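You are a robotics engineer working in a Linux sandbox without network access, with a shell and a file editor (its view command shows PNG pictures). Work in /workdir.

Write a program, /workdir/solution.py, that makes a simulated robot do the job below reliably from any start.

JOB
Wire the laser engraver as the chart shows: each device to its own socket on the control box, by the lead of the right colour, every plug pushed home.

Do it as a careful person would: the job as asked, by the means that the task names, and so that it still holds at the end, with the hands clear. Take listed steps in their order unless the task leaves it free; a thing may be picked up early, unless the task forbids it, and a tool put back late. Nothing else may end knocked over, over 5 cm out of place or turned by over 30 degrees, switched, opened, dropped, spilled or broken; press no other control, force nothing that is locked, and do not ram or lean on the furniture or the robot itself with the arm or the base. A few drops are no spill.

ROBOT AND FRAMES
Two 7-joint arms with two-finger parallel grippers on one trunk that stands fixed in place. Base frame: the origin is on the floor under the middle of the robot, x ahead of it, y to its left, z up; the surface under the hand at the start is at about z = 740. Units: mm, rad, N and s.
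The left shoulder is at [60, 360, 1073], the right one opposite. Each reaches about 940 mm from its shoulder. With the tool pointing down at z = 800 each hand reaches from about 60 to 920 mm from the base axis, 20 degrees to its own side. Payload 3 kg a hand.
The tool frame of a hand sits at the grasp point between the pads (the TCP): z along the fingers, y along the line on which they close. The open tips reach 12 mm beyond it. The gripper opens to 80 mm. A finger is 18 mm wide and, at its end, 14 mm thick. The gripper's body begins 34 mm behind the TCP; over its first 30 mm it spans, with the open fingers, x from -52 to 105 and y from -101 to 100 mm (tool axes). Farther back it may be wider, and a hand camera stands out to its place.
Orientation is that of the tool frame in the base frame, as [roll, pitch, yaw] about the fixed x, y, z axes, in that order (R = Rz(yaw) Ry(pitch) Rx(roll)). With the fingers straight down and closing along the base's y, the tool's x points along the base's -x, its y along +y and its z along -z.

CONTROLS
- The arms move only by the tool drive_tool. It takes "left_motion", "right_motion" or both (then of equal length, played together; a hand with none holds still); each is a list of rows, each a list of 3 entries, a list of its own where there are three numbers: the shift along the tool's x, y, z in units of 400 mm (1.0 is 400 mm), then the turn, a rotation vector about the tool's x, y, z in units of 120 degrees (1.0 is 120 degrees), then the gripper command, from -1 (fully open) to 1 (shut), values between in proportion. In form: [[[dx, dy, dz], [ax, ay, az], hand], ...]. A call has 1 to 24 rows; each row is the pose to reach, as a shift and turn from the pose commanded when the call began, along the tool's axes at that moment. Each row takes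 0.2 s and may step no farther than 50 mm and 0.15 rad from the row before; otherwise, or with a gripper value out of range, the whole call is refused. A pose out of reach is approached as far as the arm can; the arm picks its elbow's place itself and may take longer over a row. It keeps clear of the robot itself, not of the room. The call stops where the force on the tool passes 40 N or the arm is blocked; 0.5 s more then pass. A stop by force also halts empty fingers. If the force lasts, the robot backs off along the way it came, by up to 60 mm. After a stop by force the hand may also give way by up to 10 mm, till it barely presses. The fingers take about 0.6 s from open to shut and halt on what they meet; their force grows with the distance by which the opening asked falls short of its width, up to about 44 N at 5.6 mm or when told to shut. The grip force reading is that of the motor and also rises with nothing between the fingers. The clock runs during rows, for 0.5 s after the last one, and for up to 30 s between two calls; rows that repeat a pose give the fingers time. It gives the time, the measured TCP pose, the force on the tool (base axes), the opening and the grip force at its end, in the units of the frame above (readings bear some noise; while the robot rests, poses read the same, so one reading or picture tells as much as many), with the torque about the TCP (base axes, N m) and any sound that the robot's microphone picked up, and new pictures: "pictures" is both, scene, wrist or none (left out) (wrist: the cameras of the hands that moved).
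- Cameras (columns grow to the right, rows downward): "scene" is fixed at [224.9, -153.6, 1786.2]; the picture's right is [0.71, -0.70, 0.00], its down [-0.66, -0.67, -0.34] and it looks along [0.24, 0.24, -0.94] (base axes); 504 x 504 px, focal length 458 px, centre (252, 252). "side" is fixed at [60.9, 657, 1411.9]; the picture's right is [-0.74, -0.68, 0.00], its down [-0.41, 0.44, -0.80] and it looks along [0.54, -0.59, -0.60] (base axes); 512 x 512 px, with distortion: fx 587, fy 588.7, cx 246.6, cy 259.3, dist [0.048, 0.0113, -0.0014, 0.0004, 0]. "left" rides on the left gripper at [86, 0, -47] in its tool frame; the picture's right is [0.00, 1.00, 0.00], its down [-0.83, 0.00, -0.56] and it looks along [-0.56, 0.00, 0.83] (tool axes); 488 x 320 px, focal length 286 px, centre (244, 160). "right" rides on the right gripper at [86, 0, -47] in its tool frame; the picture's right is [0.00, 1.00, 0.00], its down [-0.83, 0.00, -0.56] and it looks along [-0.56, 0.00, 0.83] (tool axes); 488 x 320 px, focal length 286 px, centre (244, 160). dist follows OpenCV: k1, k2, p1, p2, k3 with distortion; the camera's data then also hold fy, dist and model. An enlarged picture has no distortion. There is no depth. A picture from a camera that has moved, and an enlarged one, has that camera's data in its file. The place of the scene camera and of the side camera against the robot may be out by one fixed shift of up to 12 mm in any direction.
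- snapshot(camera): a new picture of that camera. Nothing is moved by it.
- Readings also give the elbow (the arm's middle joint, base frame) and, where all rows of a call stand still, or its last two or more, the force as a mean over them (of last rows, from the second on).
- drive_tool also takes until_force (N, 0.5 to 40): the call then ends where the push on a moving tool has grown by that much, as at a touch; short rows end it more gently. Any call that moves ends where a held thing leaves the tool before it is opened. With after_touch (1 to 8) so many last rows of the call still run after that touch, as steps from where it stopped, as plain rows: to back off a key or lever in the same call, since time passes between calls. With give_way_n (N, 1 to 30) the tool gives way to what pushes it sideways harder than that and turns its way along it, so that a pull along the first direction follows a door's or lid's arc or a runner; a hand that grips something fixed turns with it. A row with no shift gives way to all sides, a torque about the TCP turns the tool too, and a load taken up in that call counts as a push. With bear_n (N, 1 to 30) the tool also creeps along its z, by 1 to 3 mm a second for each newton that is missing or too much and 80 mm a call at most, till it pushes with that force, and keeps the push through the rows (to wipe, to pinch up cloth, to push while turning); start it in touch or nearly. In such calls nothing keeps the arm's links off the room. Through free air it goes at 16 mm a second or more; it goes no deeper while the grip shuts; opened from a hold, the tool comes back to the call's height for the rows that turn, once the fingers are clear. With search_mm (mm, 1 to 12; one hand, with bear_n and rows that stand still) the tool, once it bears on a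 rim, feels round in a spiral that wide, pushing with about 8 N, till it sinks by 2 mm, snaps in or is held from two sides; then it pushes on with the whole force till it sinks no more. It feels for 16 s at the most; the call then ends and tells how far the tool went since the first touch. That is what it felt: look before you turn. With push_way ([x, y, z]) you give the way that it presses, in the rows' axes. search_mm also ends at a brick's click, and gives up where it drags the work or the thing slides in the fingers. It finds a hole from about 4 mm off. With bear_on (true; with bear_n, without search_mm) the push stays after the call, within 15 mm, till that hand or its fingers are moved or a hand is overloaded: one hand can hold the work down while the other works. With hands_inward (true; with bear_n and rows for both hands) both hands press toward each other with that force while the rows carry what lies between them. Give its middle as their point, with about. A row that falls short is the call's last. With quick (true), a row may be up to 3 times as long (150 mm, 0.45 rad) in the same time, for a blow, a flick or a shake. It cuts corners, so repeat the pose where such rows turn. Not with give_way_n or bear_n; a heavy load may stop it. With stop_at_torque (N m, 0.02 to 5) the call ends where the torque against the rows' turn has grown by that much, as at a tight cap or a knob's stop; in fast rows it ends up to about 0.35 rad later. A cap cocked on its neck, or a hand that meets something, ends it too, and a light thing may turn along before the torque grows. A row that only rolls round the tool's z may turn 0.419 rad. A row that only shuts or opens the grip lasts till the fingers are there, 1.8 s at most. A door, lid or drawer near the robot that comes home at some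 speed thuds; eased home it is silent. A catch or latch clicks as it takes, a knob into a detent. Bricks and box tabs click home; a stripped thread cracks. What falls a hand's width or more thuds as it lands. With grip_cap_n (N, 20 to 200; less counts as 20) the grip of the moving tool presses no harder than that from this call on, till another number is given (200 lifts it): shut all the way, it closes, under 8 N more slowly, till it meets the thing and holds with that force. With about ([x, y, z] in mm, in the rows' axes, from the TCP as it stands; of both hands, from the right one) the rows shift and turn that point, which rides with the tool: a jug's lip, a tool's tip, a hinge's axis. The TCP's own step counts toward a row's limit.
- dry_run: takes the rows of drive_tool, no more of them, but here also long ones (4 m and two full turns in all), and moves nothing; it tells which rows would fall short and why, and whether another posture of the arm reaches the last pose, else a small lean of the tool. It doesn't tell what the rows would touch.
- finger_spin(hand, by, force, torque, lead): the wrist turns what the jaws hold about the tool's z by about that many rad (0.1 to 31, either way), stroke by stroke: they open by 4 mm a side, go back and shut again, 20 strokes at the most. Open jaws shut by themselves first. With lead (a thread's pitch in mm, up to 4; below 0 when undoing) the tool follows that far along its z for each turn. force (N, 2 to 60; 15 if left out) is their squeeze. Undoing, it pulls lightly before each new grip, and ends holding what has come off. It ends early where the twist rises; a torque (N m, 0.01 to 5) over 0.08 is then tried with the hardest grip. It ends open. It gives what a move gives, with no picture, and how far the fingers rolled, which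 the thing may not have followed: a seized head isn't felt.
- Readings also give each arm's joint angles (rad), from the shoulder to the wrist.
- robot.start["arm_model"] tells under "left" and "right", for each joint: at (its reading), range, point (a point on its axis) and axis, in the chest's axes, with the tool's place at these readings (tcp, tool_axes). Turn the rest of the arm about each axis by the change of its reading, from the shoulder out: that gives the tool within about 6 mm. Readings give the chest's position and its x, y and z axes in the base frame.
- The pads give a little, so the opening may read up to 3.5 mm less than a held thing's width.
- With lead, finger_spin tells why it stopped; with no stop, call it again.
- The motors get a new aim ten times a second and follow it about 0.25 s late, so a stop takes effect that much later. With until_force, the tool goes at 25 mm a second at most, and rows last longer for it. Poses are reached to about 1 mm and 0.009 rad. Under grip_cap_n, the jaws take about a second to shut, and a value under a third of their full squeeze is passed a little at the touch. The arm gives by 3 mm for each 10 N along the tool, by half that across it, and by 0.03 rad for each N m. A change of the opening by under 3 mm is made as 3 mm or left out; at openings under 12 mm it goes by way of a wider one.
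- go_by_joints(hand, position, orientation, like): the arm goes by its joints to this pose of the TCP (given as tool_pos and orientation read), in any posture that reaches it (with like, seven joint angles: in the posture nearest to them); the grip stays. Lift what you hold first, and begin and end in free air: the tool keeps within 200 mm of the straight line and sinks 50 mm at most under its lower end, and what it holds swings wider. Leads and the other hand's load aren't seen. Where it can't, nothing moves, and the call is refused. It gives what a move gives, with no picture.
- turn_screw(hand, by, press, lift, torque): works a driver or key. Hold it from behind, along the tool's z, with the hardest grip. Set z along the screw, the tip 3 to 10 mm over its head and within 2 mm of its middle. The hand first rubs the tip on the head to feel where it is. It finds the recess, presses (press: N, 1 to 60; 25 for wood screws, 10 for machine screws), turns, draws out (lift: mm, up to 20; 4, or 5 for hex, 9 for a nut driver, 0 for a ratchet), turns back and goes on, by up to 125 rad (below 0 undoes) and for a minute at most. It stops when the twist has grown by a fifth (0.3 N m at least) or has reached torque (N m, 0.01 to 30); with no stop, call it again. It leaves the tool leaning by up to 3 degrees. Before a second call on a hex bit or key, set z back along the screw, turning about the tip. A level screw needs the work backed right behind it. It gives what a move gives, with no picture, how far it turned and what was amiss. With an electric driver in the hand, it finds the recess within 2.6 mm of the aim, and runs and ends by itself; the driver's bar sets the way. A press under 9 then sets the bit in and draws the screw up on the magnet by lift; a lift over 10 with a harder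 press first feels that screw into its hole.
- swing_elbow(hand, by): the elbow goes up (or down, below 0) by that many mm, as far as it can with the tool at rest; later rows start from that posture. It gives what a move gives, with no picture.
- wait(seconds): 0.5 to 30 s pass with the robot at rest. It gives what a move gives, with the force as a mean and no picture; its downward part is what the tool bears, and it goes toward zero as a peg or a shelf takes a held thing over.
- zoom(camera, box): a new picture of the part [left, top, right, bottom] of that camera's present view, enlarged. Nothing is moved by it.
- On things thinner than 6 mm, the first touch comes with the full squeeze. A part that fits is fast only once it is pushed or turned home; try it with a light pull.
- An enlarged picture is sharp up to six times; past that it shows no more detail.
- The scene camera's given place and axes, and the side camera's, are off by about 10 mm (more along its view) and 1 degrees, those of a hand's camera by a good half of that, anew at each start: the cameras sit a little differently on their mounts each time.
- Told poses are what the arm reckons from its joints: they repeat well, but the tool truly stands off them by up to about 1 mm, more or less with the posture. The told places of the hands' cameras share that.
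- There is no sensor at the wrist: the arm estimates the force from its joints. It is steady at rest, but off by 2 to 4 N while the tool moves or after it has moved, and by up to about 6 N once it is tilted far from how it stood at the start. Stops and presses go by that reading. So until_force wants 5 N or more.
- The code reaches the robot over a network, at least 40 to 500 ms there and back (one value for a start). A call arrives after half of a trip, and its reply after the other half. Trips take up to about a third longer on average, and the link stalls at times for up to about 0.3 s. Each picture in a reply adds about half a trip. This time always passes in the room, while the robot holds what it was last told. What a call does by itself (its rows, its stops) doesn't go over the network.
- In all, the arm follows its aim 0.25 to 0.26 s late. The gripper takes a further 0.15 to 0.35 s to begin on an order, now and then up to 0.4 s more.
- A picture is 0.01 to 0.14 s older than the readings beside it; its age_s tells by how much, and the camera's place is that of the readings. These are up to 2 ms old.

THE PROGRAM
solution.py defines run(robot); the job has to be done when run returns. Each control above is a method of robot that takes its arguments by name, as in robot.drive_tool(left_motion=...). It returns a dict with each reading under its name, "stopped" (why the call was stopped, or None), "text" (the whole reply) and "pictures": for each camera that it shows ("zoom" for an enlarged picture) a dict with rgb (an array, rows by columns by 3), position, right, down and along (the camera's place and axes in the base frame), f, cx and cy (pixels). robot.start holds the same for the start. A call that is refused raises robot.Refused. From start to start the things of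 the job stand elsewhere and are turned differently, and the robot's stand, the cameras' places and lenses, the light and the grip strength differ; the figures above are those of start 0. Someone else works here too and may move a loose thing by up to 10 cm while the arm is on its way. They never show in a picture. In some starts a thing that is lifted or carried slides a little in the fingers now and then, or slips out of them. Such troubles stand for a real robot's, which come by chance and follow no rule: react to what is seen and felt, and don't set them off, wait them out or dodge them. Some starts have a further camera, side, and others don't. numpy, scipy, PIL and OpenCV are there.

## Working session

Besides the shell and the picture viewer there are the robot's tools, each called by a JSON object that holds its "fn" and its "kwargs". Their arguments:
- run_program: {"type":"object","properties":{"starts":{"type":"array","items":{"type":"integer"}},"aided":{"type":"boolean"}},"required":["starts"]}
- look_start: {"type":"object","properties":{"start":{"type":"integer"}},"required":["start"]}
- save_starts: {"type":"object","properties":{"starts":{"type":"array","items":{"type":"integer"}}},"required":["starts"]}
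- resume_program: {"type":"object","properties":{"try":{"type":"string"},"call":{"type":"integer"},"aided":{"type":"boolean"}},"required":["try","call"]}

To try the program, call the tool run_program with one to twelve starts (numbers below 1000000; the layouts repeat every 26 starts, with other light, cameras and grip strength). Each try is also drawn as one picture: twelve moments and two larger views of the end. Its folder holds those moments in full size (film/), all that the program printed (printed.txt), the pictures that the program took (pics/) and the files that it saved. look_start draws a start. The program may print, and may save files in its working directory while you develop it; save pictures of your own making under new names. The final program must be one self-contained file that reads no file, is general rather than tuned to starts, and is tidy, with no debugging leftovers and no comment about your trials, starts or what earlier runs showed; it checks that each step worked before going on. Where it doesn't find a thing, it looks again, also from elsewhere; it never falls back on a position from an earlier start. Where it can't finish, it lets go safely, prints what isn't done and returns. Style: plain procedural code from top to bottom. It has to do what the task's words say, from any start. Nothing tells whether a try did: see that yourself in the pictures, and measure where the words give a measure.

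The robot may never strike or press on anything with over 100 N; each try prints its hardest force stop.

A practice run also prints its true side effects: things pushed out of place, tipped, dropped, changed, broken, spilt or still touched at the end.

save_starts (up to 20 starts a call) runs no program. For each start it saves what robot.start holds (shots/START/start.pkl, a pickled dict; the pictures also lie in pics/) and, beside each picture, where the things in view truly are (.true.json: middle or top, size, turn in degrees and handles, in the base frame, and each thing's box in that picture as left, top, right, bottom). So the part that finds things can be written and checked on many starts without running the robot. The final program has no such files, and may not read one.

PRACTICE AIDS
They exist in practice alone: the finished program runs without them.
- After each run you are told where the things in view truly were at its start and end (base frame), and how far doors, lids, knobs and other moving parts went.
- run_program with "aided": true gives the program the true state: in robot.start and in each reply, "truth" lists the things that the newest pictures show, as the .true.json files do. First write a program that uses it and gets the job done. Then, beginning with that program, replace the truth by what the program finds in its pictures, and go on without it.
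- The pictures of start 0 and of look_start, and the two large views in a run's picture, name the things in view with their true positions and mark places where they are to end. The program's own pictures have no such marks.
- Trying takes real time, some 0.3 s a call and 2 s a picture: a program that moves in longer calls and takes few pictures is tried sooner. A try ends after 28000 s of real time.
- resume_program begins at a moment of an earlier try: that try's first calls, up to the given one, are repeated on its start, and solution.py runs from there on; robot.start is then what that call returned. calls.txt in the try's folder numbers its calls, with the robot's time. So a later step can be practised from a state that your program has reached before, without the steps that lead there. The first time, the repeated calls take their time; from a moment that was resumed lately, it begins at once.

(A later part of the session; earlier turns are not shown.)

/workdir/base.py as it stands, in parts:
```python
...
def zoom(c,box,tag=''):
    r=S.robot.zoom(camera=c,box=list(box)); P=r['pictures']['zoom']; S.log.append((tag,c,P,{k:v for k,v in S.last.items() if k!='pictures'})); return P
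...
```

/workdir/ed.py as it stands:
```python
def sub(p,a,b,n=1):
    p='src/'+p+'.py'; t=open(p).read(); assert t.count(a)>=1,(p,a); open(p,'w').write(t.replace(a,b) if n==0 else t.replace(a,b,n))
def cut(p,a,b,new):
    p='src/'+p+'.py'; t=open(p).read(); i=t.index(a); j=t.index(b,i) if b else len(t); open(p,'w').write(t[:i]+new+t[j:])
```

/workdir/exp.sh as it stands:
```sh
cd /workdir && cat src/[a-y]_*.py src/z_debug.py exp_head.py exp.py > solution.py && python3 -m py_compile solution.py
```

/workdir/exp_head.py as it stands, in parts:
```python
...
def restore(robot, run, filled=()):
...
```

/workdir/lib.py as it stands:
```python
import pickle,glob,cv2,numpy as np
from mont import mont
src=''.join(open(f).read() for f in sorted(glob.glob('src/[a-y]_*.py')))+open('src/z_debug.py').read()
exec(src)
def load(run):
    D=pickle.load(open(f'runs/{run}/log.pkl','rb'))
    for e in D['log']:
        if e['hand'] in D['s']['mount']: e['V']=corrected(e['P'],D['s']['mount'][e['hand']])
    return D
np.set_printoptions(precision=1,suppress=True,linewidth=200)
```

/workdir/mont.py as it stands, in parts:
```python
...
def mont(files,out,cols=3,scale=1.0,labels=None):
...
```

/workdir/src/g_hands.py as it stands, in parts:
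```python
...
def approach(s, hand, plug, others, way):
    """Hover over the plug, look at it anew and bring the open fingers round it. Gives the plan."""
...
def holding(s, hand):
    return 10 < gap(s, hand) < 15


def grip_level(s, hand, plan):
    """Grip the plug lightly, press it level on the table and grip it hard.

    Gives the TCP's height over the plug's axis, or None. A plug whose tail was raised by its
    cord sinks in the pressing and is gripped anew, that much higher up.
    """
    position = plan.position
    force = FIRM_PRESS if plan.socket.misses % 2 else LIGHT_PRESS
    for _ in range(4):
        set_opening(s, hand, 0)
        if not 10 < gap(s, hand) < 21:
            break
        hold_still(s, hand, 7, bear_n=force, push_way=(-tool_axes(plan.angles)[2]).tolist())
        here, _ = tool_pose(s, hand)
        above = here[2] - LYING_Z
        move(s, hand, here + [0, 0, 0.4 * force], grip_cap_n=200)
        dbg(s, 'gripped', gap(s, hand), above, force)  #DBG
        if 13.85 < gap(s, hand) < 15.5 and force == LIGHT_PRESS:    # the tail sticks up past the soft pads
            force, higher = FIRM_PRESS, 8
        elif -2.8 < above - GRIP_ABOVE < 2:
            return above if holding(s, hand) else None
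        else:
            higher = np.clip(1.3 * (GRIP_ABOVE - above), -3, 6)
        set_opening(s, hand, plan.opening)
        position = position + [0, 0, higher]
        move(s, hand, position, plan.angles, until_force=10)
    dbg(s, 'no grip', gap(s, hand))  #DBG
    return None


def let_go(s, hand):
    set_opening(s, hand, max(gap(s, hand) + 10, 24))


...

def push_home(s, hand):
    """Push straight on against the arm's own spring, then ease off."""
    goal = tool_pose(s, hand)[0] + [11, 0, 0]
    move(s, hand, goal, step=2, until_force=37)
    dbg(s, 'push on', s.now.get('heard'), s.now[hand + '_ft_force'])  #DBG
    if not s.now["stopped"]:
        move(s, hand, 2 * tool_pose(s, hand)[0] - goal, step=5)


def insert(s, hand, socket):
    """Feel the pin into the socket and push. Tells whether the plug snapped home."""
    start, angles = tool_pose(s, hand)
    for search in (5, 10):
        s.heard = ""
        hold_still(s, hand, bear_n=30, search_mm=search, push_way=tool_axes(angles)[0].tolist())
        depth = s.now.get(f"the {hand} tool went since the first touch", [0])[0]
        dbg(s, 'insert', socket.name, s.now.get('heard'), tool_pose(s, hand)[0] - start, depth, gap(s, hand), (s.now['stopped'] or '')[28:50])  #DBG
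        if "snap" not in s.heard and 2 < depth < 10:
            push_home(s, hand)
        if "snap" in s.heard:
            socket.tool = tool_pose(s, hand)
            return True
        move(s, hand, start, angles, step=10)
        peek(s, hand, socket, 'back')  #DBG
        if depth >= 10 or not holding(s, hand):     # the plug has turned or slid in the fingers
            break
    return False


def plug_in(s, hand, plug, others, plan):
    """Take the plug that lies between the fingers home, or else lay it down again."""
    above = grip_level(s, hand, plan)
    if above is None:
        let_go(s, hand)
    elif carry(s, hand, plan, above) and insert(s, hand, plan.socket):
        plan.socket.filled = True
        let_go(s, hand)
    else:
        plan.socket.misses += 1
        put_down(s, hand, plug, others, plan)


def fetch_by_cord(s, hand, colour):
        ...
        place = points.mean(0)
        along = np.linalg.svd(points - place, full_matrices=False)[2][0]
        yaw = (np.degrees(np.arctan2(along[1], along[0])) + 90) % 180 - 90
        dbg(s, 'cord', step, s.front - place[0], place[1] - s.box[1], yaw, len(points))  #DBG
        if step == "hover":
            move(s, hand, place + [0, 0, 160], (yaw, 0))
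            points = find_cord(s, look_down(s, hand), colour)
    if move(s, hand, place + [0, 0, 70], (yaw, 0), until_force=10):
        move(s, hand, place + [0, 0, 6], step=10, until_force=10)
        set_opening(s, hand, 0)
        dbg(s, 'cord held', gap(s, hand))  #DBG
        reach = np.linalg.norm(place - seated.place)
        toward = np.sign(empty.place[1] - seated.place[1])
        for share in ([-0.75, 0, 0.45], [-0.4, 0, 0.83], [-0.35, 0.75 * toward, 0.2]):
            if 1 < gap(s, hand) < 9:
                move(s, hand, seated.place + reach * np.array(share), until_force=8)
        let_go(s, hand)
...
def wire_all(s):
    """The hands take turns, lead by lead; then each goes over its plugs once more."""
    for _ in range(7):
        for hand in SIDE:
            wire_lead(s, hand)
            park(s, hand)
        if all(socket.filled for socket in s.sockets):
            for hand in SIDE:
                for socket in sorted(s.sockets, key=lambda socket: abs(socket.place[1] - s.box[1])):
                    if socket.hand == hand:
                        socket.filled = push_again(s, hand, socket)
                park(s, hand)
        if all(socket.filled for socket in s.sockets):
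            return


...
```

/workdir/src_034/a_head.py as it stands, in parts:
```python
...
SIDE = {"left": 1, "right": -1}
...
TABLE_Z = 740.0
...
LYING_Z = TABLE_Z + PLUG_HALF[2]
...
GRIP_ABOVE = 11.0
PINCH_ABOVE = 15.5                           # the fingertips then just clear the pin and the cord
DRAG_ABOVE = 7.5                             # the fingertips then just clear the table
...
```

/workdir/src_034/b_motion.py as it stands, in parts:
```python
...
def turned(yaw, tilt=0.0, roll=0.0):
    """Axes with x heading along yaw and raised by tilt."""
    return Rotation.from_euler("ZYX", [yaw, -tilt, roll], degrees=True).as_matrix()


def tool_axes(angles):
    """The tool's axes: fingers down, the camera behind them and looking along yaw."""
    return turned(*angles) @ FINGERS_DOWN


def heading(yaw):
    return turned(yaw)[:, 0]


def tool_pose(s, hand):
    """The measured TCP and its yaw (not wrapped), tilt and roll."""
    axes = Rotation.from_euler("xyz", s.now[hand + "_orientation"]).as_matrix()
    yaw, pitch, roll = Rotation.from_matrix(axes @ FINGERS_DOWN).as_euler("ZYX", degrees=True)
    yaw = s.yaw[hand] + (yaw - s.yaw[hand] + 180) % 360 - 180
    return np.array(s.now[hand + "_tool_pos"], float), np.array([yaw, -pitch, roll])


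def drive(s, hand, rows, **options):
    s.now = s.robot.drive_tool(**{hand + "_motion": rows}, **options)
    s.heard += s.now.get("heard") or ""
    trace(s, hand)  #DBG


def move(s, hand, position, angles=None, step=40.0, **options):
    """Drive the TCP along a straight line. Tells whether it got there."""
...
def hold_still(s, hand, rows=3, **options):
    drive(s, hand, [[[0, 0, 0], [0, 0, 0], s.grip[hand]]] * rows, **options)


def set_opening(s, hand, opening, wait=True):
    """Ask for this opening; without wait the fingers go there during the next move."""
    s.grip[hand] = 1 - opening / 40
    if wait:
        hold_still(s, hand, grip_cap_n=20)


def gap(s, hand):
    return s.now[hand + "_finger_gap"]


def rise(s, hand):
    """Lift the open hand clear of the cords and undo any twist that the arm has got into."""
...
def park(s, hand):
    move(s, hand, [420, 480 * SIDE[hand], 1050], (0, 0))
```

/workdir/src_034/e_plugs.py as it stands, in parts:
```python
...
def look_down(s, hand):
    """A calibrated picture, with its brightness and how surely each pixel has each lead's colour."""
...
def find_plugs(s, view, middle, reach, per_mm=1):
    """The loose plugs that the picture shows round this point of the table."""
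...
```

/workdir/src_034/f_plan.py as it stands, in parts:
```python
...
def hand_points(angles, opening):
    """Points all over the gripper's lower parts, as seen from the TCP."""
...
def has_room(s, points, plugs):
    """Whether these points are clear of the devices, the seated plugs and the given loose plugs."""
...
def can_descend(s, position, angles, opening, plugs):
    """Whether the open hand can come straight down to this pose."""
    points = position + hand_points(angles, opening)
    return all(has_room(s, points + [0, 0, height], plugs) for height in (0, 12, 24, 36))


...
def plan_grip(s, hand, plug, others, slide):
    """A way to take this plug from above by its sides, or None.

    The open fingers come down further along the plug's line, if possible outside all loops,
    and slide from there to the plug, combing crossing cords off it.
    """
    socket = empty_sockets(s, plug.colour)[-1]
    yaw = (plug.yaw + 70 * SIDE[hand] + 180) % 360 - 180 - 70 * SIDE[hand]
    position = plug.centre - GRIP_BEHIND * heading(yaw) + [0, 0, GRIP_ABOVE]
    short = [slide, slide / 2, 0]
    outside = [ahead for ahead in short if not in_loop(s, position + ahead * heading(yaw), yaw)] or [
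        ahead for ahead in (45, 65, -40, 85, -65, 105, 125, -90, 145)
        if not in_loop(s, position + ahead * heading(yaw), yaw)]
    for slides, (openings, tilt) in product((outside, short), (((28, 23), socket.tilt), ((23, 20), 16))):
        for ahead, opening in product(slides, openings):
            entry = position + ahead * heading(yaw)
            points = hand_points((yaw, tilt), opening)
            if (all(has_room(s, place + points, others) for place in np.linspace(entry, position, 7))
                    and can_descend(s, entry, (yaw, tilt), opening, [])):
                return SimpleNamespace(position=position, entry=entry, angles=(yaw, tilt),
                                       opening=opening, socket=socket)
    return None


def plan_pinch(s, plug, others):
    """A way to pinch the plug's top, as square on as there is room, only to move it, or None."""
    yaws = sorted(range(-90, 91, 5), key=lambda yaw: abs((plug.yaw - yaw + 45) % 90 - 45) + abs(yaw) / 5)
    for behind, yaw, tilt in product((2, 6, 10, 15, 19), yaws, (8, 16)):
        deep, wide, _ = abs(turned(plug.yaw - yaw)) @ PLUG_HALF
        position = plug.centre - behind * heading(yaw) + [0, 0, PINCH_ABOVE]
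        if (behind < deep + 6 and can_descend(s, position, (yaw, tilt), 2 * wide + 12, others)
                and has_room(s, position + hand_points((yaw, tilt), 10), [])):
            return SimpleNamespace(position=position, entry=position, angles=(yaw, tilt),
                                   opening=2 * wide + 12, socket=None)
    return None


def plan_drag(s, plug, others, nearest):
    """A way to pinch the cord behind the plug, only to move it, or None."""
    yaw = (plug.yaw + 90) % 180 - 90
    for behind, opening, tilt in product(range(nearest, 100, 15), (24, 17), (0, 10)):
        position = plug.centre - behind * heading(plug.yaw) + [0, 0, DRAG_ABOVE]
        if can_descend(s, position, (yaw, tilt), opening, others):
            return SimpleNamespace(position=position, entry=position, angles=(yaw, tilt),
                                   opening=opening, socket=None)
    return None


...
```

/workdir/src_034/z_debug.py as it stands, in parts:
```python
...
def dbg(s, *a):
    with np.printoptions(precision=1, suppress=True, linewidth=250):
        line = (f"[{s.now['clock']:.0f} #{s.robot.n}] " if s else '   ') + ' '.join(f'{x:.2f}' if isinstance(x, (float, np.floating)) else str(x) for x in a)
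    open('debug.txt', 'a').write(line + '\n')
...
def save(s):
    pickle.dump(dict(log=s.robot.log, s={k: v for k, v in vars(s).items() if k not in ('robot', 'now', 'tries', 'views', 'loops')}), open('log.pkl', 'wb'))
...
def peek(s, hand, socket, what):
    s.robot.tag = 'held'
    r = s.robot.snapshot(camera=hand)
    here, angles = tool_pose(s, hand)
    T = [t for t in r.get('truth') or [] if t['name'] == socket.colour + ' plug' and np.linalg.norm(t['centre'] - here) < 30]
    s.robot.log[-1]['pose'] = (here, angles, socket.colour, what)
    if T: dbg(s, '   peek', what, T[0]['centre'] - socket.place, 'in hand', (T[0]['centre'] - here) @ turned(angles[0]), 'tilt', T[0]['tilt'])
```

```bash
cd /workdir && python3 - <<'E'
from ed import *
cut('f_plan','def plan_pinch','def plan_drag','''def plan_pinch(s, plug, others):
    """A way to pinch the plug by its ends, only to move it, or None.

    A fingertip that slid over the pin or the cord would jam on it, so the fingers
    come down beside them and are then moved up against them.
    """
    for askew, tilt, side in product((0, -5, 5, -10, 10), (0, 8, 16), (1, -1)):
        angles, opening = (plug.yaw % 180 - 90 + askew, tilt), 37 + abs(askew) / 4
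        position = plug.centre - turned(*angles) @ [side * 10.5, 0, -TIP_LENGTH]
        entry = position - side * (6 + abs(askew) / 2) * heading(angles[0])
        if (can_descend(s, entry, angles, opening, others)
                and has_room(s, position + hand_points(angles, 26), others)):
            return SimpleNamespace(position=position, entry=entry, angles=angles, opening=opening, socket=None)
    return None


''')
sub('f_plan','''    for behind, opening, tilt in product(range(nearest, 100, 15), (24, 17), (0, 10)):
        position = plug.centre - behind * heading(plug.yaw) + [0, 0, DRAG_ABOVE]
        if can_descend(s, position, (yaw, tilt), opening, others):
            return SimpleNamespace(position=position, entry=position, angles=(yaw, tilt),
                                   opening=opening, socket=None)
''','''    for behind, opening in product(range(nearest, 100, 15), (24, 17)):
        position = plug.centre - behind * heading(plug.yaw) + [0, 0, ON_TABLE_Z - LYING_Z]
        if can_descend(s, position, (yaw, 0), opening, others):
            return SimpleNamespace(position=position, entry=position, angles=(yaw, 0), opening=opening, socket=None)
''')
cut('a_head','PINCH_ABOVE','LIGHT_PRESS','''TIP_LENGTH = 12.0                            # from the TCP to the fingertips
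ON_TABLE_Z = TABLE_Z + TIP_LENGTH - 0.5      # the TCP's height at which they just touch the table
''')
sub('g_hands','move(s, hand, place + [0, 0, 6], step=10, until_force=10)','move(s, hand, [*place[:2], ON_TABLE_Z], step=10, until_force=10)')
# grip: nothing else between the fingers
sub('f_plan','''                    and can_descend(s, entry, (yaw, tilt), opening, [])):''','''                    and can_descend(s, entry, (yaw, tilt), opening, [])
                    and has_room(s, position + hand_points((yaw, tilt), 13), others)):''')
cut('g_hands','def push_home','def plug_in','''def push_home(s, hand):
    """Push straight on against the arm's own spring, then ease off without pulling."""
    ahead = tool_axes(tool_pose(s, hand)[1])[0]
    drive(s, hand, [[(ahead * mm / 400).tolist(), [0, 0, 0], s.grip[hand]]
                    for mm in (2, 4, 6, 8, 10, 11, 11, 11, 11, 8, 4)], until_force=37)
    dbg(s, 'push on', s.now.get('heard'), s.now[hand + '_ft_force'])  #DBG


def insert(s, hand, socket):
    """Feel the pin into the socket and push. Tells whether the plug snapped home."""
    start, angles = tool_pose(s, hand)
    for search in (5, 10):
        s.heard = ""
        hold_still(s, hand, bear_n=30, search_mm=search, push_way=tool_axes(angles)[0].tolist())
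        sunk = s.now.get(f"the {hand} tool went since the first touch", [0])[0]
        travel = tool_pose(s, hand)[0][0] - start[0]
        dbg(s, 'insert', socket.name, s.now.get('heard'), tool_pose(s, hand)[0] - start, sunk, gap(s, hand), (s.now['stopped'] or '')[28:50])  #DBG
        if "snap" not in s.heard and sunk > 2 and travel < 26:
            push_home(s, hand)
        if "snap" in s.heard:
            socket.tool = tool_pose(s, hand)
            return True
        move(s, hand, start, angles, step=10)
        peek(s, hand, socket, 'back')  #DBG
        if not (6 < travel < 26 and holding(s, hand)):      # the plug has turned or slid in the fingers
            break
    return False


''')
sub('g_hands','''        if all(socket.filled for socket in s.sockets):
            for hand in SIDE:''','''        s.heard = ""
        if all(socket.filled for socket in s.sockets):
            for hand in SIDE:''')
sub('g_hands','''        if all(socket.filled for socket in s.sockets):
            return''','''        if all(socket.filled for socket in s.sockets) and "pop" not in s.heard:
            return''')
E
cat > exp.py <<'E'
def run(robot):
    s = restore(robot, '034_start67'); hand = 'right'
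    s.loops = np.empty((0, 3)); s.views = []
    plug = SimpleNamespace(colour='yellow', centre=np.array([568., -204, 747]), yaw=90.0)
    global plan_pinch
    move(s, hand, [526, -202, 950], (0, 0))
    for k, (tilt, side, askew) in enumerate([(0, 1, 0), (0, -1, 0), (8, 1, 0), (16, 1, 0), (16, -1, 0), (16, 1, 10), (16, 1, -10), (8, 1, 5), (8, 1, -5), (0, 1, 0), (16, 1, 0), (8, 1, 0)]):
        def plan_pinch(s, plug, others):
            angles, opening = (plug.yaw % 180 - 90 + askew, tilt), 37 + abs(askew) / 4
            position = plug.centre - turned(*angles) @ [side * 10.5, 0, -TIP_LENGTH]
            entry = position - side * (6 + abs(askew) / 2) * heading(angles[0])
            return SimpleNamespace(position=position, entry=entry, angles=angles, opening=opening, socket=None)
        plan = approach(s, hand, plug, [], 'pinch')
        if not plan: print(k, 'none'); rise(s, hand); continue
        set_opening(s, hand, 0); g = gap(s, hand); st = s.now['stopped']
        d = np.array([35 * (-1) ** k, 0, 0])
        move(s, hand, plan.position + [0, 0, 22]); g2 = gap(s, hand)
        move(s, hand, plan.position + d * 2 + [0, 0, 22]); move(s, hand, plan.position + d + [0, 0, 22]); g3 = gap(s, hand)
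        move(s, hand, plan.position + d + [0, 0, 0.5], step=10, until_force=8); let_go(s, hand); rise(s, hand)
        move(s, hand, plug.centre + [0, 0, 170], (0, 0))
        near = [p for p in find_plugs(s, look_down(s, hand), plug.centre, 90) if p.colour == 'yellow']
        new = max(near, key=lambda p: p.centre[0])
        print(k, (tilt, side, askew), g, g2, g3, st, np.round(new.centre - plug.centre), new.yaw)
        plug = new
E
sh exp.sh
```

```text
(no output)
```

{"fn": "resume_program", "kwargs": {"try": "034_start67", "call": 55}}

```text
start 67: the program crashed; ended at 227 s after 89 calls; force stops 4, the hardest at 40 N; side effects: none; picture: runs/038_start67/film.png
truly, at the start (base frame, mm): blue lead middle [643.0, 94.0, 743.0]; blue plug middle [651.0, -3.0, 747.0], turned -110.0 degrees; blue plug middle [609.0, 2.0, 747.0], turned -102.0 degrees; green lead middle [487.0, 147.0, 743.0]; green plug middle [459.0, 22.0, 747.0], turned -165.0 degrees; green plug middle [420.0, 38.0, 747.0], turned 172.0 degrees; red lead middle [485.0, 100.0, 746.0]; red plug middle [507.0, -54.0, 747.0], turned -98.0 degrees; red plug middle [465.0, -52.0, 747.0], turned -82.0 degrees; yellow lead middle [540.0, -374.0, 742.0]; yellow plug middle [568.0, -204.0, 747.0], turned -162.0 degrees; yellow plug middle [526.0, -202.0, 747.0], turned -163.0 degrees; white lead middle [531.0, -260.0, 743.0]; white plug middle [542.0, -127.0, 747.0], turned 180.0 degrees; white plug middle [500.0, -132.0, 747.0], turned -168.0 degrees; orange lead middle [641.0, -300.0, 743.0]
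truly, at the end (base frame, mm): blue lead middle [643.0, 94.0, 743.0]; blue plug middle [651.0, -3.0, 747.0], turned -110.0 degrees; blue plug middle [609.0, 2.0, 747.0], turned -102.0 degrees; green lead middle [487.0, 147.0, 743.0]; green plug middle [459.0, 22.0, 747.0], turned -165.0 degrees; green plug middle [420.0, 38.0, 747.0], turned 172.0 degrees; red lead middle [485.0, 100.0, 746.0]; red plug middle [507.0, -54.0, 747.0], turned -98.0 degrees; red plug middle [465.0, -52.0, 747.0], turned -82.0 degrees; yellow lead middle [595.0, -363.0, 745.0]; yellow plug middle [708.0, -195.0, 761.0], turned 83.0 degrees; yellow plug middle [526.0, -202.0, 747.0], turned -26.0 degrees; white lead middle [532.0, -260.0, 743.0]; white plug middle [542.0, -127.0, 747.0], turned -170.0 degrees; white plug middle [500.0, -132.0, 747.0], turned 179.0 degrees; orange lead middle [668.0, -297.0, 743.0]
0 (0, 1, 0) 27.4 27.4 27.4 None [37.  0.  0.] 90.0
1 none
2 (8, 1, 0) 27.4 27.4 27.4 None [40.  0.  0.] 100.0
3 none
4 (16, -1, 0) 27.6 27.6 27.4 None [32.  0.  0.] 80.0
5 (16, 1, 10) 0.0 0.0 0.0 None [ 9. 10.  0.] 70.0
Traceback (most recent call last):
  File "solution.py", line 995, in run
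    new = max(near, key=lambda p: p.centre[0])
ValueError: max() iterable argument is empty
```

```bash
cd /workdir && sed 's/ q\[[^]]*\] e\[[^]]*\]//' runs/038_start67/joints.txt | awk '/stopped/ {print prev; print} {prev=$0}' | cut -c1-140; grep "MISS\|hover" runs/038_start67/debug.txt | cut -c1-110
```

```text
20 r [622, -205, 762] [0, 0, 0] F[-5, -2, 9] g37.4  
21 r [621, -205, 763] [0, 1, 0] F[0, 0, 0] g37.4  stopped in row 1 (right hand): the force on the tool changed by as muc
32 r [628, -205, 779] [0, 8, 0] F[-1, -1, -1] g27.4  
33 r [628, -205, 768] [0, 8, 0] F[-2, -2, 1] g27.4  stopped in row 3 (right hand): the force on the tool changed by as muc
41 r [626, -204, 815] [-5, 16, 0] F[-2, -2, 1] g37.4  
42 r [626, -203, 763] [-5, 16, 0] F[-1, -1, 0] g37.4  stopped in row 6 (right hand): the force on the tool changed by as muc
51 r [651, -206, 783] [0, 16, 0] F[-1, -1, -1] g27.6  
52 r [704, -206, 781] [0, 15, 0] F[-4, 0, -1] g27.4  stopped in row 2 (right hand): the force on the tool passed its limit 
68 r [627, -205, 778] [0, 16, 0] F[-3, -1, -1] g0.0  
69 r [628, -205, 769] [0, 16, 0] F[-2, -1, 0] g0.0  stopped in row 3 (right hand): the force on the tool changed by as muc
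81 r [674, -191, 777] [-25, 16, 0] F[-1, -1, -2] g27.1  
82 r [690, -191, 779] [-25, 16, 1] F[-3, -3, -2] g27.0  stopped in row 2 (right hand): the force on the tool passed its limit 
82 r [690, -191, 779] [-25, 16, 1] F[-3, -3, -2] g27.0  stopped in row 2 (right hand): the force on the tool passed its limit 
83 r [693, -190, 780] [-24, 16, 0] F[0, -1, -1] g27.0  stopped in row 1 (right hand): the force on the tool passed its limit 
83 r [693, -190, 780] [-24, 16, 0] F[0, -1, -1] g27.0  stopped in row 1 (right hand): the force on the tool passed its limit 
84 r [694, -192, 780] [-24, 16, 1] F[-1, -3, 0] g27.0  stopped in row 2 (right hand): the force on the tool passed its limit 
[74 #3] hover white(163,-197,-90d,0.54) yellow(147,-164,90d,0.80) yellow(188,-162,90d,0.35)
[98 #18] hover orange(90,-163,85d,0.74) yellow(110,-164,90d,0.72)
[104 #21] MISS right [ 615.  -205.5  759. ] [ 0.   0.3 -0.2] [5.8 0.1 3.8] [-0.   0.6  0.1] stopped in row 1 (
[113 #25] hover orange(90,-163,90d,0.75) yellow(110,-164,90d,0.79)
[126 #33] MISS right [ 627.9 -205.5  757.9] [ 0.3  7.8 -0.1] [ 0.1  0.2 10.1] [ 0.  -0.1 -0. ] stopped in row 
[138 #40] hover orange(47,-166,85d,0.79) orange(89,-163,85d,0.65) yellow(70,-164,85d,0.68)
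[143 #42] MISS right [ 625.2 -203.8  755.6] [-4.7 16.   0.2] [0.3 0.6 7.6] [ 0.1 -0.1 -0.2] stopped in row 6 (
[152 #46] hover orange(48,-166,90d,0.78) orange(87,-163,85d,0.61) yellow(70,-165,90d,0.51)
[162 #52] MISS right [ 721.3 -206.   783.4] [-0.  15.8 -0. ] [-17.6   0.3  -2.1] [ 0.2 -0.5 -0.2] stopped in r
[177 #61] hover orange(12,-161,85d,0.79) yellow(39,-165,80d,0.78)
[190 #69] MISS right [ 627.6 -206.   756.1] [ 0.1 15.9 -0.3] [ 0.5  0.8 12.6] [0.  0.1 0.1] stopped in row 3 (
[203 #76] hover orange(10,-162,80d,0.68) yellow(29,-155,75d,0.75)
[213 #82] MISS right [ 743.4 -190.8  777.6] [-24.9  16.   -0. ] [-53.8   0.1   1.7] [0.3 0.1 1.1] stopped in r
[214 #83] MISS right [ 708.4 -190.8  777.6] [-24.6  16.1   1.1] [-15.1   0.5   2. ] [ 0.3  0.  -0.6] stopped i
[215 #84] MISS right [ 708.4 -190.8  756.1] [-24.3  16.1   0.5] [-14.9  -0.7  23.4] [0.2 0.  0.9] stopped in r
```

```bash
cd /workdir && cat > exp.py <<'E'
def run(robot):
    s = restore(robot, '034_start67'); hand = 'left'
    park(s, 'right')
    s.loops = np.empty((0, 3)); s.views = []
    home = np.array([466., 30, 747])
    global plan_pinch
    move(s, hand, [460, 30, 950], (0, 0))
    for k, (tilt, side, askew) in enumerate([(0, 1, 0), (0, -1, 0), (8, 1, 0), (16, 1, 0), (16, -1, 0), (16, 1, 10), (16, 1, -10), (8, 1, 5), (8, 1, -5), (8, 1, 10), (8, 1, -10), (16, 1, 0), (16, 1, 5), (16, 1, -5), (8, -1, 10), (8, 1, 0)]):
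        move(s, hand, home + [0, 0, 170], (0, 0))
        plug = max([p for p in find_plugs(s, look_down(s, hand), home, 90) if p.colour == 'green'], key=lambda p: p.centre[0])
        print('   at', np.round(plug.centre - home)[:2], plug.yaw, end=' ')
        def plan_pinch(s, plug, others):
            angles, opening = (plug.yaw % 180 - 90 + askew, tilt), 37 + abs(askew) / 4
            position = plug.centre - turned(*angles) @ [side * 10.5, 0, -TIP_LENGTH]
            entry = position - side * (6 + abs(askew) / 2) * heading(angles[0])
            return SimpleNamespace(position=position, entry=entry, angles=angles, opening=opening, socket=None)
        plan = approach(s, hand, plug, [], 'pinch')
        if not plan: print(k, 'none'); rise(s, hand); continue
        set_opening(s, hand, 0); g = gap(s, hand); st = s.now['stopped']
        d = home - plug.centre
        move(s, hand, plan.position + [0, 0, 22], until_force=15); g2 = gap(s, hand)
        move(s, hand, plan.position + [60, 40, 22], until_force=15); move(s, hand, plan.position + d + [0, 0, 22], until_force=15); g3 = gap(s, hand)
        move(s, hand, plan.position + d + [0, 0, 0.5], step=10, until_force=8); let_go(s, hand); rise(s, hand)
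        print((tilt, side, askew), g, g2, g3, st)
E
sh exp.sh
```

```text
(no output)
```

{"fn": "resume_program", "kwargs": {"try": "034_start67", "call": 55}}

```text
start 67: the program ran to its end; ended at 563 s after 235 calls; force stops 0; side effects: none; picture: runs/039_start67/film.png
truly, at the start (base frame, mm): blue lead middle [643.0, 94.0, 743.0]; blue plug middle [651.0, -3.0, 747.0], turned -110.0 degrees; blue plug middle [609.0, 2.0, 747.0], turned -102.0 degrees; green lead middle [487.0, 147.0, 743.0]; green plug middle [459.0, 22.0, 747.0], turned -165.0 degrees; green plug middle [420.0, 38.0, 747.0], turned 172.0 degrees; red lead middle [485.0, 100.0, 746.0]; red plug middle [507.0, -54.0, 747.0], turned -98.0 degrees; red plug middle [465.0, -52.0, 747.0], turned -82.0 degrees; yellow lead middle [540.0, -374.0, 742.0]; yellow plug middle [568.0, -204.0, 747.0], turned -162.0 degrees; yellow plug middle [526.0, -202.0, 747.0], turned -163.0 degrees; white lead middle [531.0, -260.0, 743.0]; white plug middle [542.0, -127.0, 747.0], turned 180.0 degrees; white plug middle [500.0, -132.0, 747.0], turned -168.0 degrees; orange lead middle [641.0, -300.0, 743.0]
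truly, at the end (base frame, mm): blue lead middle [643.0, 94.0, 743.0]; blue plug middle [651.0, -3.0, 747.0], turned -110.0 degrees; blue plug middle [609.0, 2.0, 747.0], turned -102.0 degrees; green lead middle [471.0, 152.0, 743.0]; green plug middle [462.0, 16.0, 748.0], turned -97.0 degrees; green plug middle [425.0, 42.0, 747.0], turned -125.0 degrees; red lead middle [514.0, 95.0, 744.0]; red plug middle [513.0, -58.0, 747.0], turned -39.0 degrees; red plug middle [498.0, -55.0, 749.0], turned 87.0 degrees; yellow lead middle [540.0, -374.0, 742.0]; yellow plug middle [568.0, -204.0, 747.0], turned -162.0 degrees; yellow plug middle [526.0, -202.0, 747.0], turned -163.0 degrees; white lead middle [531.0, -260.0, 743.0]; white plug middle [542.0, -127.0, 747.0], turned 180.0 degrees; white plug middle [500.0, -132.0, 747.0], turned -168.0 degrees; orange lead middle [641.0, -300.0, 743.0]
   at [-3. -5.] 100.0 0 none
   at [-5. -8.] -110.0 (0, -1, 0) 1.0 1.0 1.0 None
   at [-13.  -7.] -120.0 (8, 1, 0) 27.4 27.4 27.4 None
   at [8. 4.] -120.0 (16, 1, 0) 0.0 0.0 0.0 None
   at [29.  9.] -110.0 (16, -1, 0) 27.4 27.4 27.4 None
   at [-1.  0.] -110.0 (16, 1, 10) 27.4 27.4 27.4 None
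   at [ 3. -1.] -110.0 (16, 1, -10) 0.0 0.0 0.0 None
   at [  8. -17.] -100.0 (8, 1, 5) 27.4 27.4 27.4 None
   at [ 4. -1.] -100.0 (8, 1, -5) 27.5 27.5 27.5 None
   at [ 4. -1.] -100.0 (8, 1, 10) 27.4 27.4 27.4 None
   at [ 2. -1.] -100.0 (8, 1, -10) 0.0 0.0 0.0 None
   at [  9. -16.] -90.0 (16, 1, 0) 27.4 27.4 27.4 None
   at [ 3. -2.] -100.0 (16, 1, 5) 27.4 27.4 27.4 None
   at [2. 0.] -90.0 (16, 1, -5) 27.4 27.4 27.2 None
   at [1. 0.] -100.0 (8, -1, 10) 0.0 0.0 0.0 None
   at [-9.  3.] -110.0 (8, 1, 0) 0.2 0.2 0.2 None
```

```bash
cd /workdir && cat > exp.py <<'E'
def run(robot):
    s = restore(robot, '034_start67'); hand = 'left'
    park(s, 'right')
    s.loops = np.empty((0, 3)); s.views = []
    home = np.array([466., 30, 747])
    global plan_pinch
    move(s, hand, [460, 30, 950], (0, 0))
    for k, (tilt, side, askew) in enumerate([(8, 1, 0), (0, -1, 0), (16, 1, 0), (16, 1, -10), (8, 1, 0), (8, 1, -10), (8, -1, 10), (8, 1, 0)]):
        move(s, hand, home + [0, 0, 170], (0, 0))
        plug = max([p for p in find_plugs(s, look_down(s, hand), home, 90, 2) if p.colour == 'green'], key=lambda p: p.centre[0])
        print('   at', np.round(plug.centre - home)[:2], plug.yaw, end=' ')
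        def plan_pinch(s, plug, others):
            angles, opening = (plug.yaw % 180 - 90 + askew, tilt), 37 + abs(askew) / 4
            position = plug.centre - turned(*angles) @ [side * 10.5, 0, -TIP_LENGTH]
            entry = position - side * (6 + abs(askew) / 2) * heading(angles[0])
            return SimpleNamespace(position=position, entry=entry, angles=angles, opening=opening, socket=None)
        plan = approach(s, hand, plug, [], 'pinch')
        if not plan: print(k, 'none'); rise(s, hand); continue
        s.robot.tag = 'z'; s.robot.zoom(camera=hand, box=[144, 200, 344, 320])
        set_opening(s, hand, 0); g = gap(s, hand); st = s.now['stopped']
        s.robot.zoom(camera=hand, box=[144, 200, 344, 320])
        d = home - plug.centre
        move(s, hand, plan.position + [0, 0, 22], until_force=15); g2 = gap(s, hand)
        move(s, hand, plan.position + d + [0, 0, 22], until_force=15); g3 = gap(s, hand)
        move(s, hand, plan.position + d + [0, 0, 0.5], step=10, until_force=8); let_go(s, hand); rise(s, hand)
        print((tilt, side, askew), g, g2, g3, st)
    save(s)
E
sh exp.sh
```

```text
(no output)
```

{"fn": "resume_program", "kwargs": {"try": "034_start67", "call": 55}}

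```text
start 67: the program ran to its end; ended at 275 s after 114 calls; force stops 0; side effects: none; picture: runs/040_start67/film.png
truly, at the start (base frame, mm): blue lead middle [643.0, 94.0, 743.0]; blue plug middle [651.0, -3.0, 747.0], turned -110.0 degrees; blue plug middle [609.0, 2.0, 747.0], turned -102.0 degrees; green lead middle [487.0, 147.0, 743.0]; green plug middle [459.0, 22.0, 747.0], turned -165.0 degrees; green plug middle [420.0, 38.0, 747.0], turned 172.0 degrees; red lead middle [485.0, 100.0, 746.0]; red plug middle [507.0, -54.0, 747.0], turned -98.0 degrees; red plug middle [465.0, -52.0, 747.0], turned -82.0 degrees; yellow lead middle [540.0, -374.0, 742.0]; yellow plug middle [568.0, -204.0, 747.0], turned -162.0 degrees; yellow plug middle [526.0, -202.0, 747.0], turned -163.0 degrees; white lead middle [531.0, -260.0, 743.0]; white plug middle [542.0, -127.0, 747.0], turned 180.0 degrees; white plug middle [500.0, -132.0, 747.0], turned -168.0 degrees; orange lead middle [641.0, -300.0, 743.0]
truly, at the end (base frame, mm): blue lead middle [643.0, 94.0, 743.0]; blue plug middle [651.0, -3.0, 747.0], turned -110.0 degrees; blue plug middle [609.0, 2.0, 747.0], turned -102.0 degrees; green lead middle [498.0, 126.0, 743.0]; green plug middle [502.0, -15.0, 747.0], turned -169.0 degrees; green plug middle [416.0, 31.0, 747.0], turned -143.0 degrees; red lead middle [489.0, 113.0, 746.0]; red plug middle [521.0, -56.0, 747.0], turned -129.0 degrees; red plug middle [483.0, -13.0, 747.0], turned 171.0 degrees; yellow lead middle [540.0, -374.0, 742.0]; yellow plug middle [568.0, -204.0, 747.0], turned -162.0 degrees; yellow plug middle [526.0, -202.0, 747.0], turned -163.0 degrees; white lead middle [531.0, -260.0, 743.0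]; white plug middle [542.0, -127.0, 747.0], turned 180.0 degrees; white plug middle [500.0, -132.0, 747.0], turned -168.0 degrees; orange lead middle [641.0, -300.0, 743.0]
   at [-2. -3.] -120.0 (8, 1, 0) 27.4 27.4 27.4 None
   at [ 5. -0.] -110.0 (0, -1, 0) 0.0 0.0 0.0 None
   at [-1.  6.] -125.0 (16, 1, 0) 27.4 27.4 27.4 None
   at [ 6. -1.] -120.0 (16, 1, -10) 2.4 2.2 2.2 None
   at [  6. -18.] -105.0 (8, 1, 0) 2.6 2.6 2.6 None
   at [ 32. -22.] -100.0 (8, 1, -10) 3.2 3.2 3.2 None
   at [ 39. -47.] -90.0 6 none
   at [ 39. -46.] -85.0 7 none
```

```bash
cd /workdir && cat > t_z.py <<'E'
import sys
from lib import *
D=load(sys.argv[1]); E=[e for e in D['log'] if e['tag']=='z']
mont([cv2.resize(e['P']['rgb'][...,::-1].copy(),(400,240)) for e in E][:16],'v/a.png',4,1.0,[str(e['n']) for e in E])
E
python3 t_z.py $(ls runs | tail -1)
```

```text
(no output)
```

View /workdir/v/a.png

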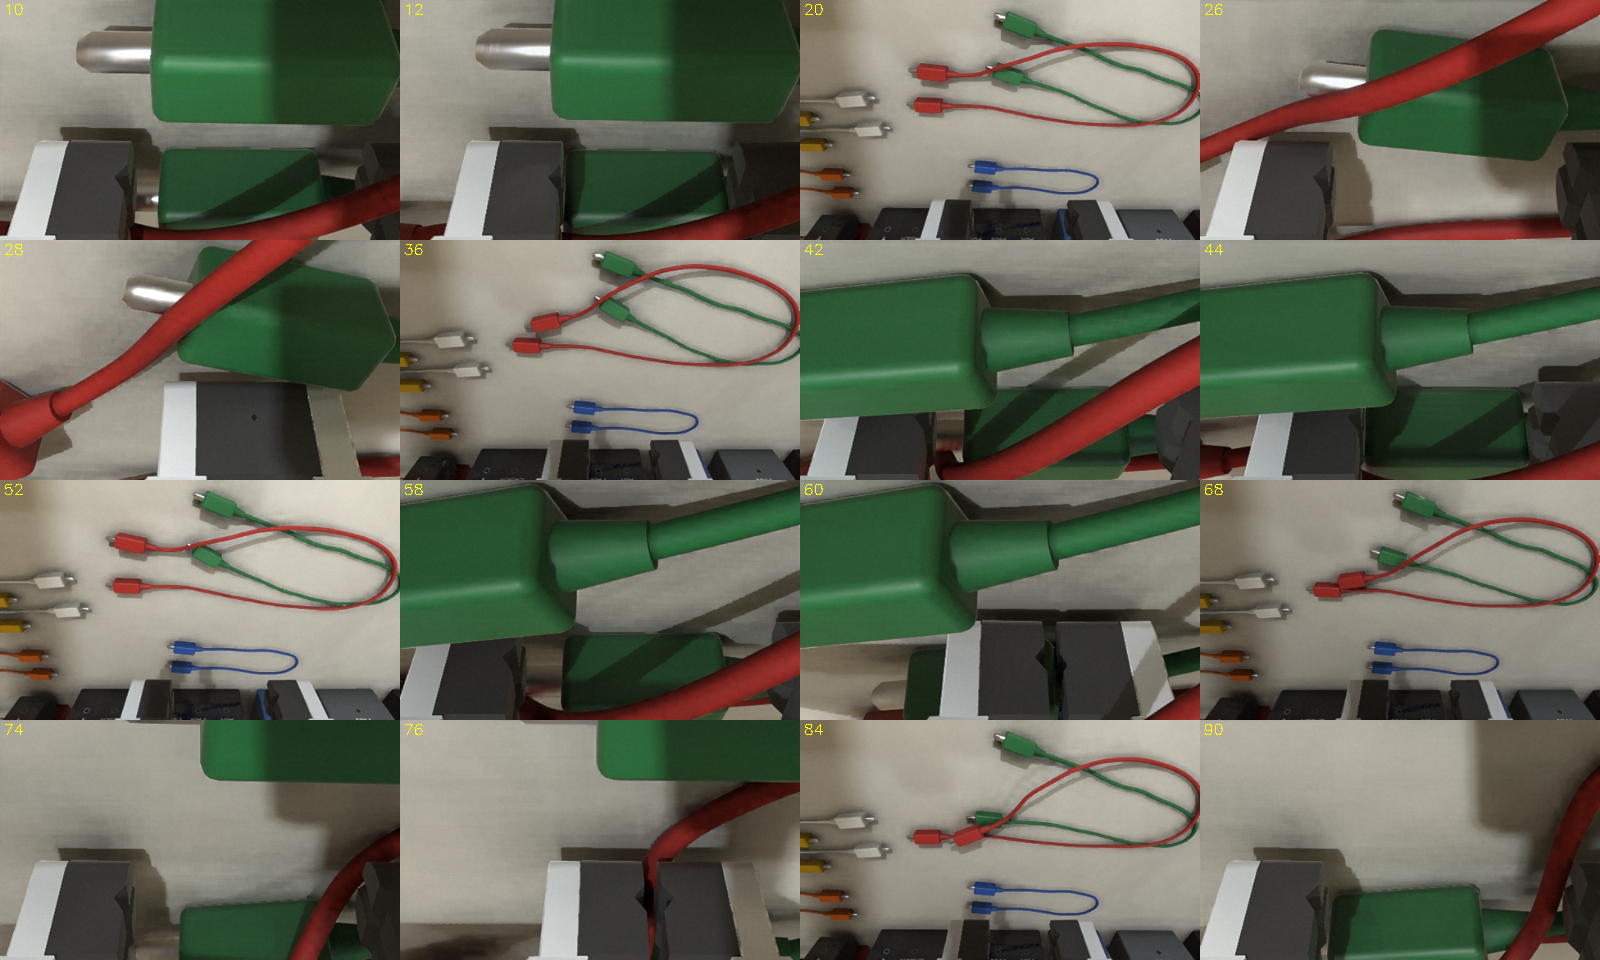

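```bash
cd /workdir && cat > exp.py <<'E'
def run(robot):
    s = restore(robot, '034_start52'); hand = 'right'
    s.loops = np.empty((0, 3)); s.views = []
    home = np.array([448., -85, 747])
    global plan_pinch
    move(s, hand, [460, -85, 950], (0, 0))
    for k, (tilt, side, askew) in enumerate([(0, 1, 0), (0, -1, 0), (8, 1, 0), (16, 1, 0), (16, -1, 0), (16, 1, 10), (16, 1, -10), (8, 1, 5), (8, 1, -5), (8, 1, 10), (8, 1, -10), (16, 1, 0), (16, 1, 5), (16, 1, -5), (8, -1, 10), (8, -1, -10), (8, 1, 0), (0, -1, 0), (0, 1, 0), (16, 1, 0)]):
        move(s, hand, home + [0, 0, 170], (0, 0))
        plug = min([p for p in find_plugs(s, look_down(s, hand), home, 90, 2) if p.colour == 'white'], key=lambda p: np.linalg.norm(p.centre - home))
        print('   at', np.round(plug.centre - home)[:2], plug.yaw, end=' ')
        def plan_pinch(s, plug, others):
            angles, opening = (plug.yaw % 180 - 90 + askew, tilt), 37 + abs(askew) / 4
            position = plug.centre - turned(*angles) @ [side * 10.5, 0, -TIP_LENGTH]
            entry = position - side * (6 + abs(askew) / 2) * heading(angles[0])
            return SimpleNamespace(position=position, entry=entry, angles=angles, opening=opening, socket=None)
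        plan = approach(s, hand, plug, [], 'pinch')
        if not plan: print(k, 'none'); rise(s, hand); continue
        s.robot.tag = 'z'; s.robot.zoom(camera=hand, box=[144, 200, 344, 320])
        set_opening(s, hand, 0); g = gap(s, hand); st = s.now['stopped']
        s.robot.zoom(camera=hand, box=[144, 200, 344, 320]); s.robot.tag = ''
        d = home - plug.centre
        move(s, hand, plan.position + [0, 0, 22], until_force=15); g2 = gap(s, hand)
        move(s, hand, plan.position + [40, 0, 22], until_force=15)
        move(s, hand, plan.position + d + [0, 0, 22], (0, tilt), until_force=15); g3 = gap(s, hand)
        move(s, hand, plan.position + d + [0, 0, 0.5], step=10, until_force=8); let_go(s, hand); rise(s, hand)
        print((tilt, side, askew), g, g2, g3, st, s.robot.n)
    save(s)
E
sh exp.sh; awk '$1>=53 && $1<=58' runs/034_start52/joints.txt | cut -c1-40
```

```text
53 r [543, -444, 898] [-12, 10, 0] q[-0.
55 r [534, -444, 930] [-12, 0, 0] q[-0.2
56 r [420, -480, 1049] [0, 0, 0] q[-0.2,
57 l [527, 70, 954] [0, -22, 0] q[-0.4, 
```

{"fn": "resume_program", "kwargs": {"try": "034_start52", "call": 56}}

```text
start 52: the program ran to its end; ended at 664 s after 332 calls; force stops 0; side effects: none; picture: runs/041_start52/film.png
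truly, at the start (base frame, mm): blue lead middle [513.0, 109.0, 743.0]; blue plug middle [552.0, 19.0, 747.0], turned -91.0 degrees; blue plug middle [511.0, 11.0, 747.0], turned -83.0 degrees; green lead middle [304.0, 216.0, 742.0]; green plug middle [352.0, 97.0, 747.0], turned -147.0 degrees; green plug middle [310.0, 88.0, 747.0], turned -166.0 degrees; red lead middle [380.0, 190.0, 742.0]; red plug middle [427.0, 36.0, 747.0], turned -93.0 degrees; red plug middle [386.0, 29.0, 747.0], turned -133.0 degrees; yellow lead middle [388.0, -283.0, 742.0]; yellow plug middle [367.0, -111.0, 747.0], turned -115.0 degrees; yellow plug middle [326.0, -121.0, 747.0], turned -107.0 degrees; white lead middle [440.0, -218.0, 742.0]; white plug middle [448.0, -85.0, 747.0], turned -118.0 degrees; white plug middle [406.0, -89.0, 747.0], turned -92.0 degrees; orange lead middle [528.0, -277.0, 743.0]
truly, at the end (base frame, mm): blue lead middle [513.0, 109.0, 743.0]; blue plug middle [552.0, 19.0, 747.0], turned -91.0 degrees; blue plug middle [511.0, 11.0, 747.0], turned -83.0 degrees; green lead middle [304.0, 216.0, 742.0]; green plug middle [352.0, 97.0, 747.0], turned -147.0 degrees; green plug middle [310.0, 88.0, 747.0], turned -166.0 degrees; red lead middle [380.0, 190.0, 742.0]; red plug middle [427.0, 36.0, 747.0], turned -93.0 degrees; red plug middle [386.0, 29.0, 747.0], turned -133.0 degrees; yellow lead middle [388.0, -283.0, 742.0]; yellow plug middle [367.0, -111.0, 747.0], turned -115.0 degrees; yellow plug middle [326.0, -121.0, 747.0], turned -107.0 degrees; white lead middle [444.0, -217.0, 742.0]; white plug middle [450.0, -86.0, 747.0], turned -106.0 degrees; white plug middle [406.0, -88.0, 747.0], turned 124.0 degrees; orange lead middle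 [528.0, -277.0, 743.0]
   at [-1.  0.] 95.0 (0, 1, 0) 27.4 27.4 27.4 None 18
   at [2. 0.] 90.0 (0, -1, 0) 27.4 27.4 27.4 None 35
   at [-5.  0.] 95.0 (8, 1, 0) 27.4 27.4 27.4 None 52
   at [ 1. -0.] 90.0 (16, 1, 0) 27.4 27.4 27.4 None 69
   at [1. 0.] 90.0 (16, -1, 0) 27.4 27.4 27.4 None 86
   at [-4.  1.] 90.0 (16, 1, 10) 27.4 27.4 27.4 None 103
   at [ 2. -2.] 90.0 (16, 1, -10) 0.0 0.0 0.0 None 120
   at [  9. -14.] 100.0 (8, 1, 5) 27.2 27.2 27.2 None 137
   at [ 2. -3.] 90.0 (8, 1, -5) 27.4 27.4 27.4 None 154
   at [2. 2.] 90.0 (8, 1, 10) 27.2 27.2 27.2 None 171
   at [ 2. -0.] 90.0 (8, 1, -10) 0.0 0.0 0.0 None 188
   at [ 10. -13.] 100.0 (16, 1, 0) 27.4 27.4 27.4 None 205
   at [ 1. -2.] 90.0 (16, 1, 5) 27.4 27.4 27.4 None 222
   at [ 2. -1.] 90.0 (16, 1, -5) 27.0 27.0 27.0 None 239
   at [2. 2.] 95.0 (8, -1, 10) 27.5 27.5 27.5 None 256
   at [-4.  4.] 90.0 (8, -1, -10) 0.0 0.0 0.0 None 273
   at [-16.  17.] 100.0 16 none
   at [-16.  16.] 100.0 (0, -1, 0) 27.4 27.4 27.4 None 298
   at [-4.  2.] 95.0 (0, 1, 0) 27.5 27.5 27.5 None 315
   at [1. 1.] 95.0 (16, 1, 0) 27.4 27.4 27.4 None 332
```

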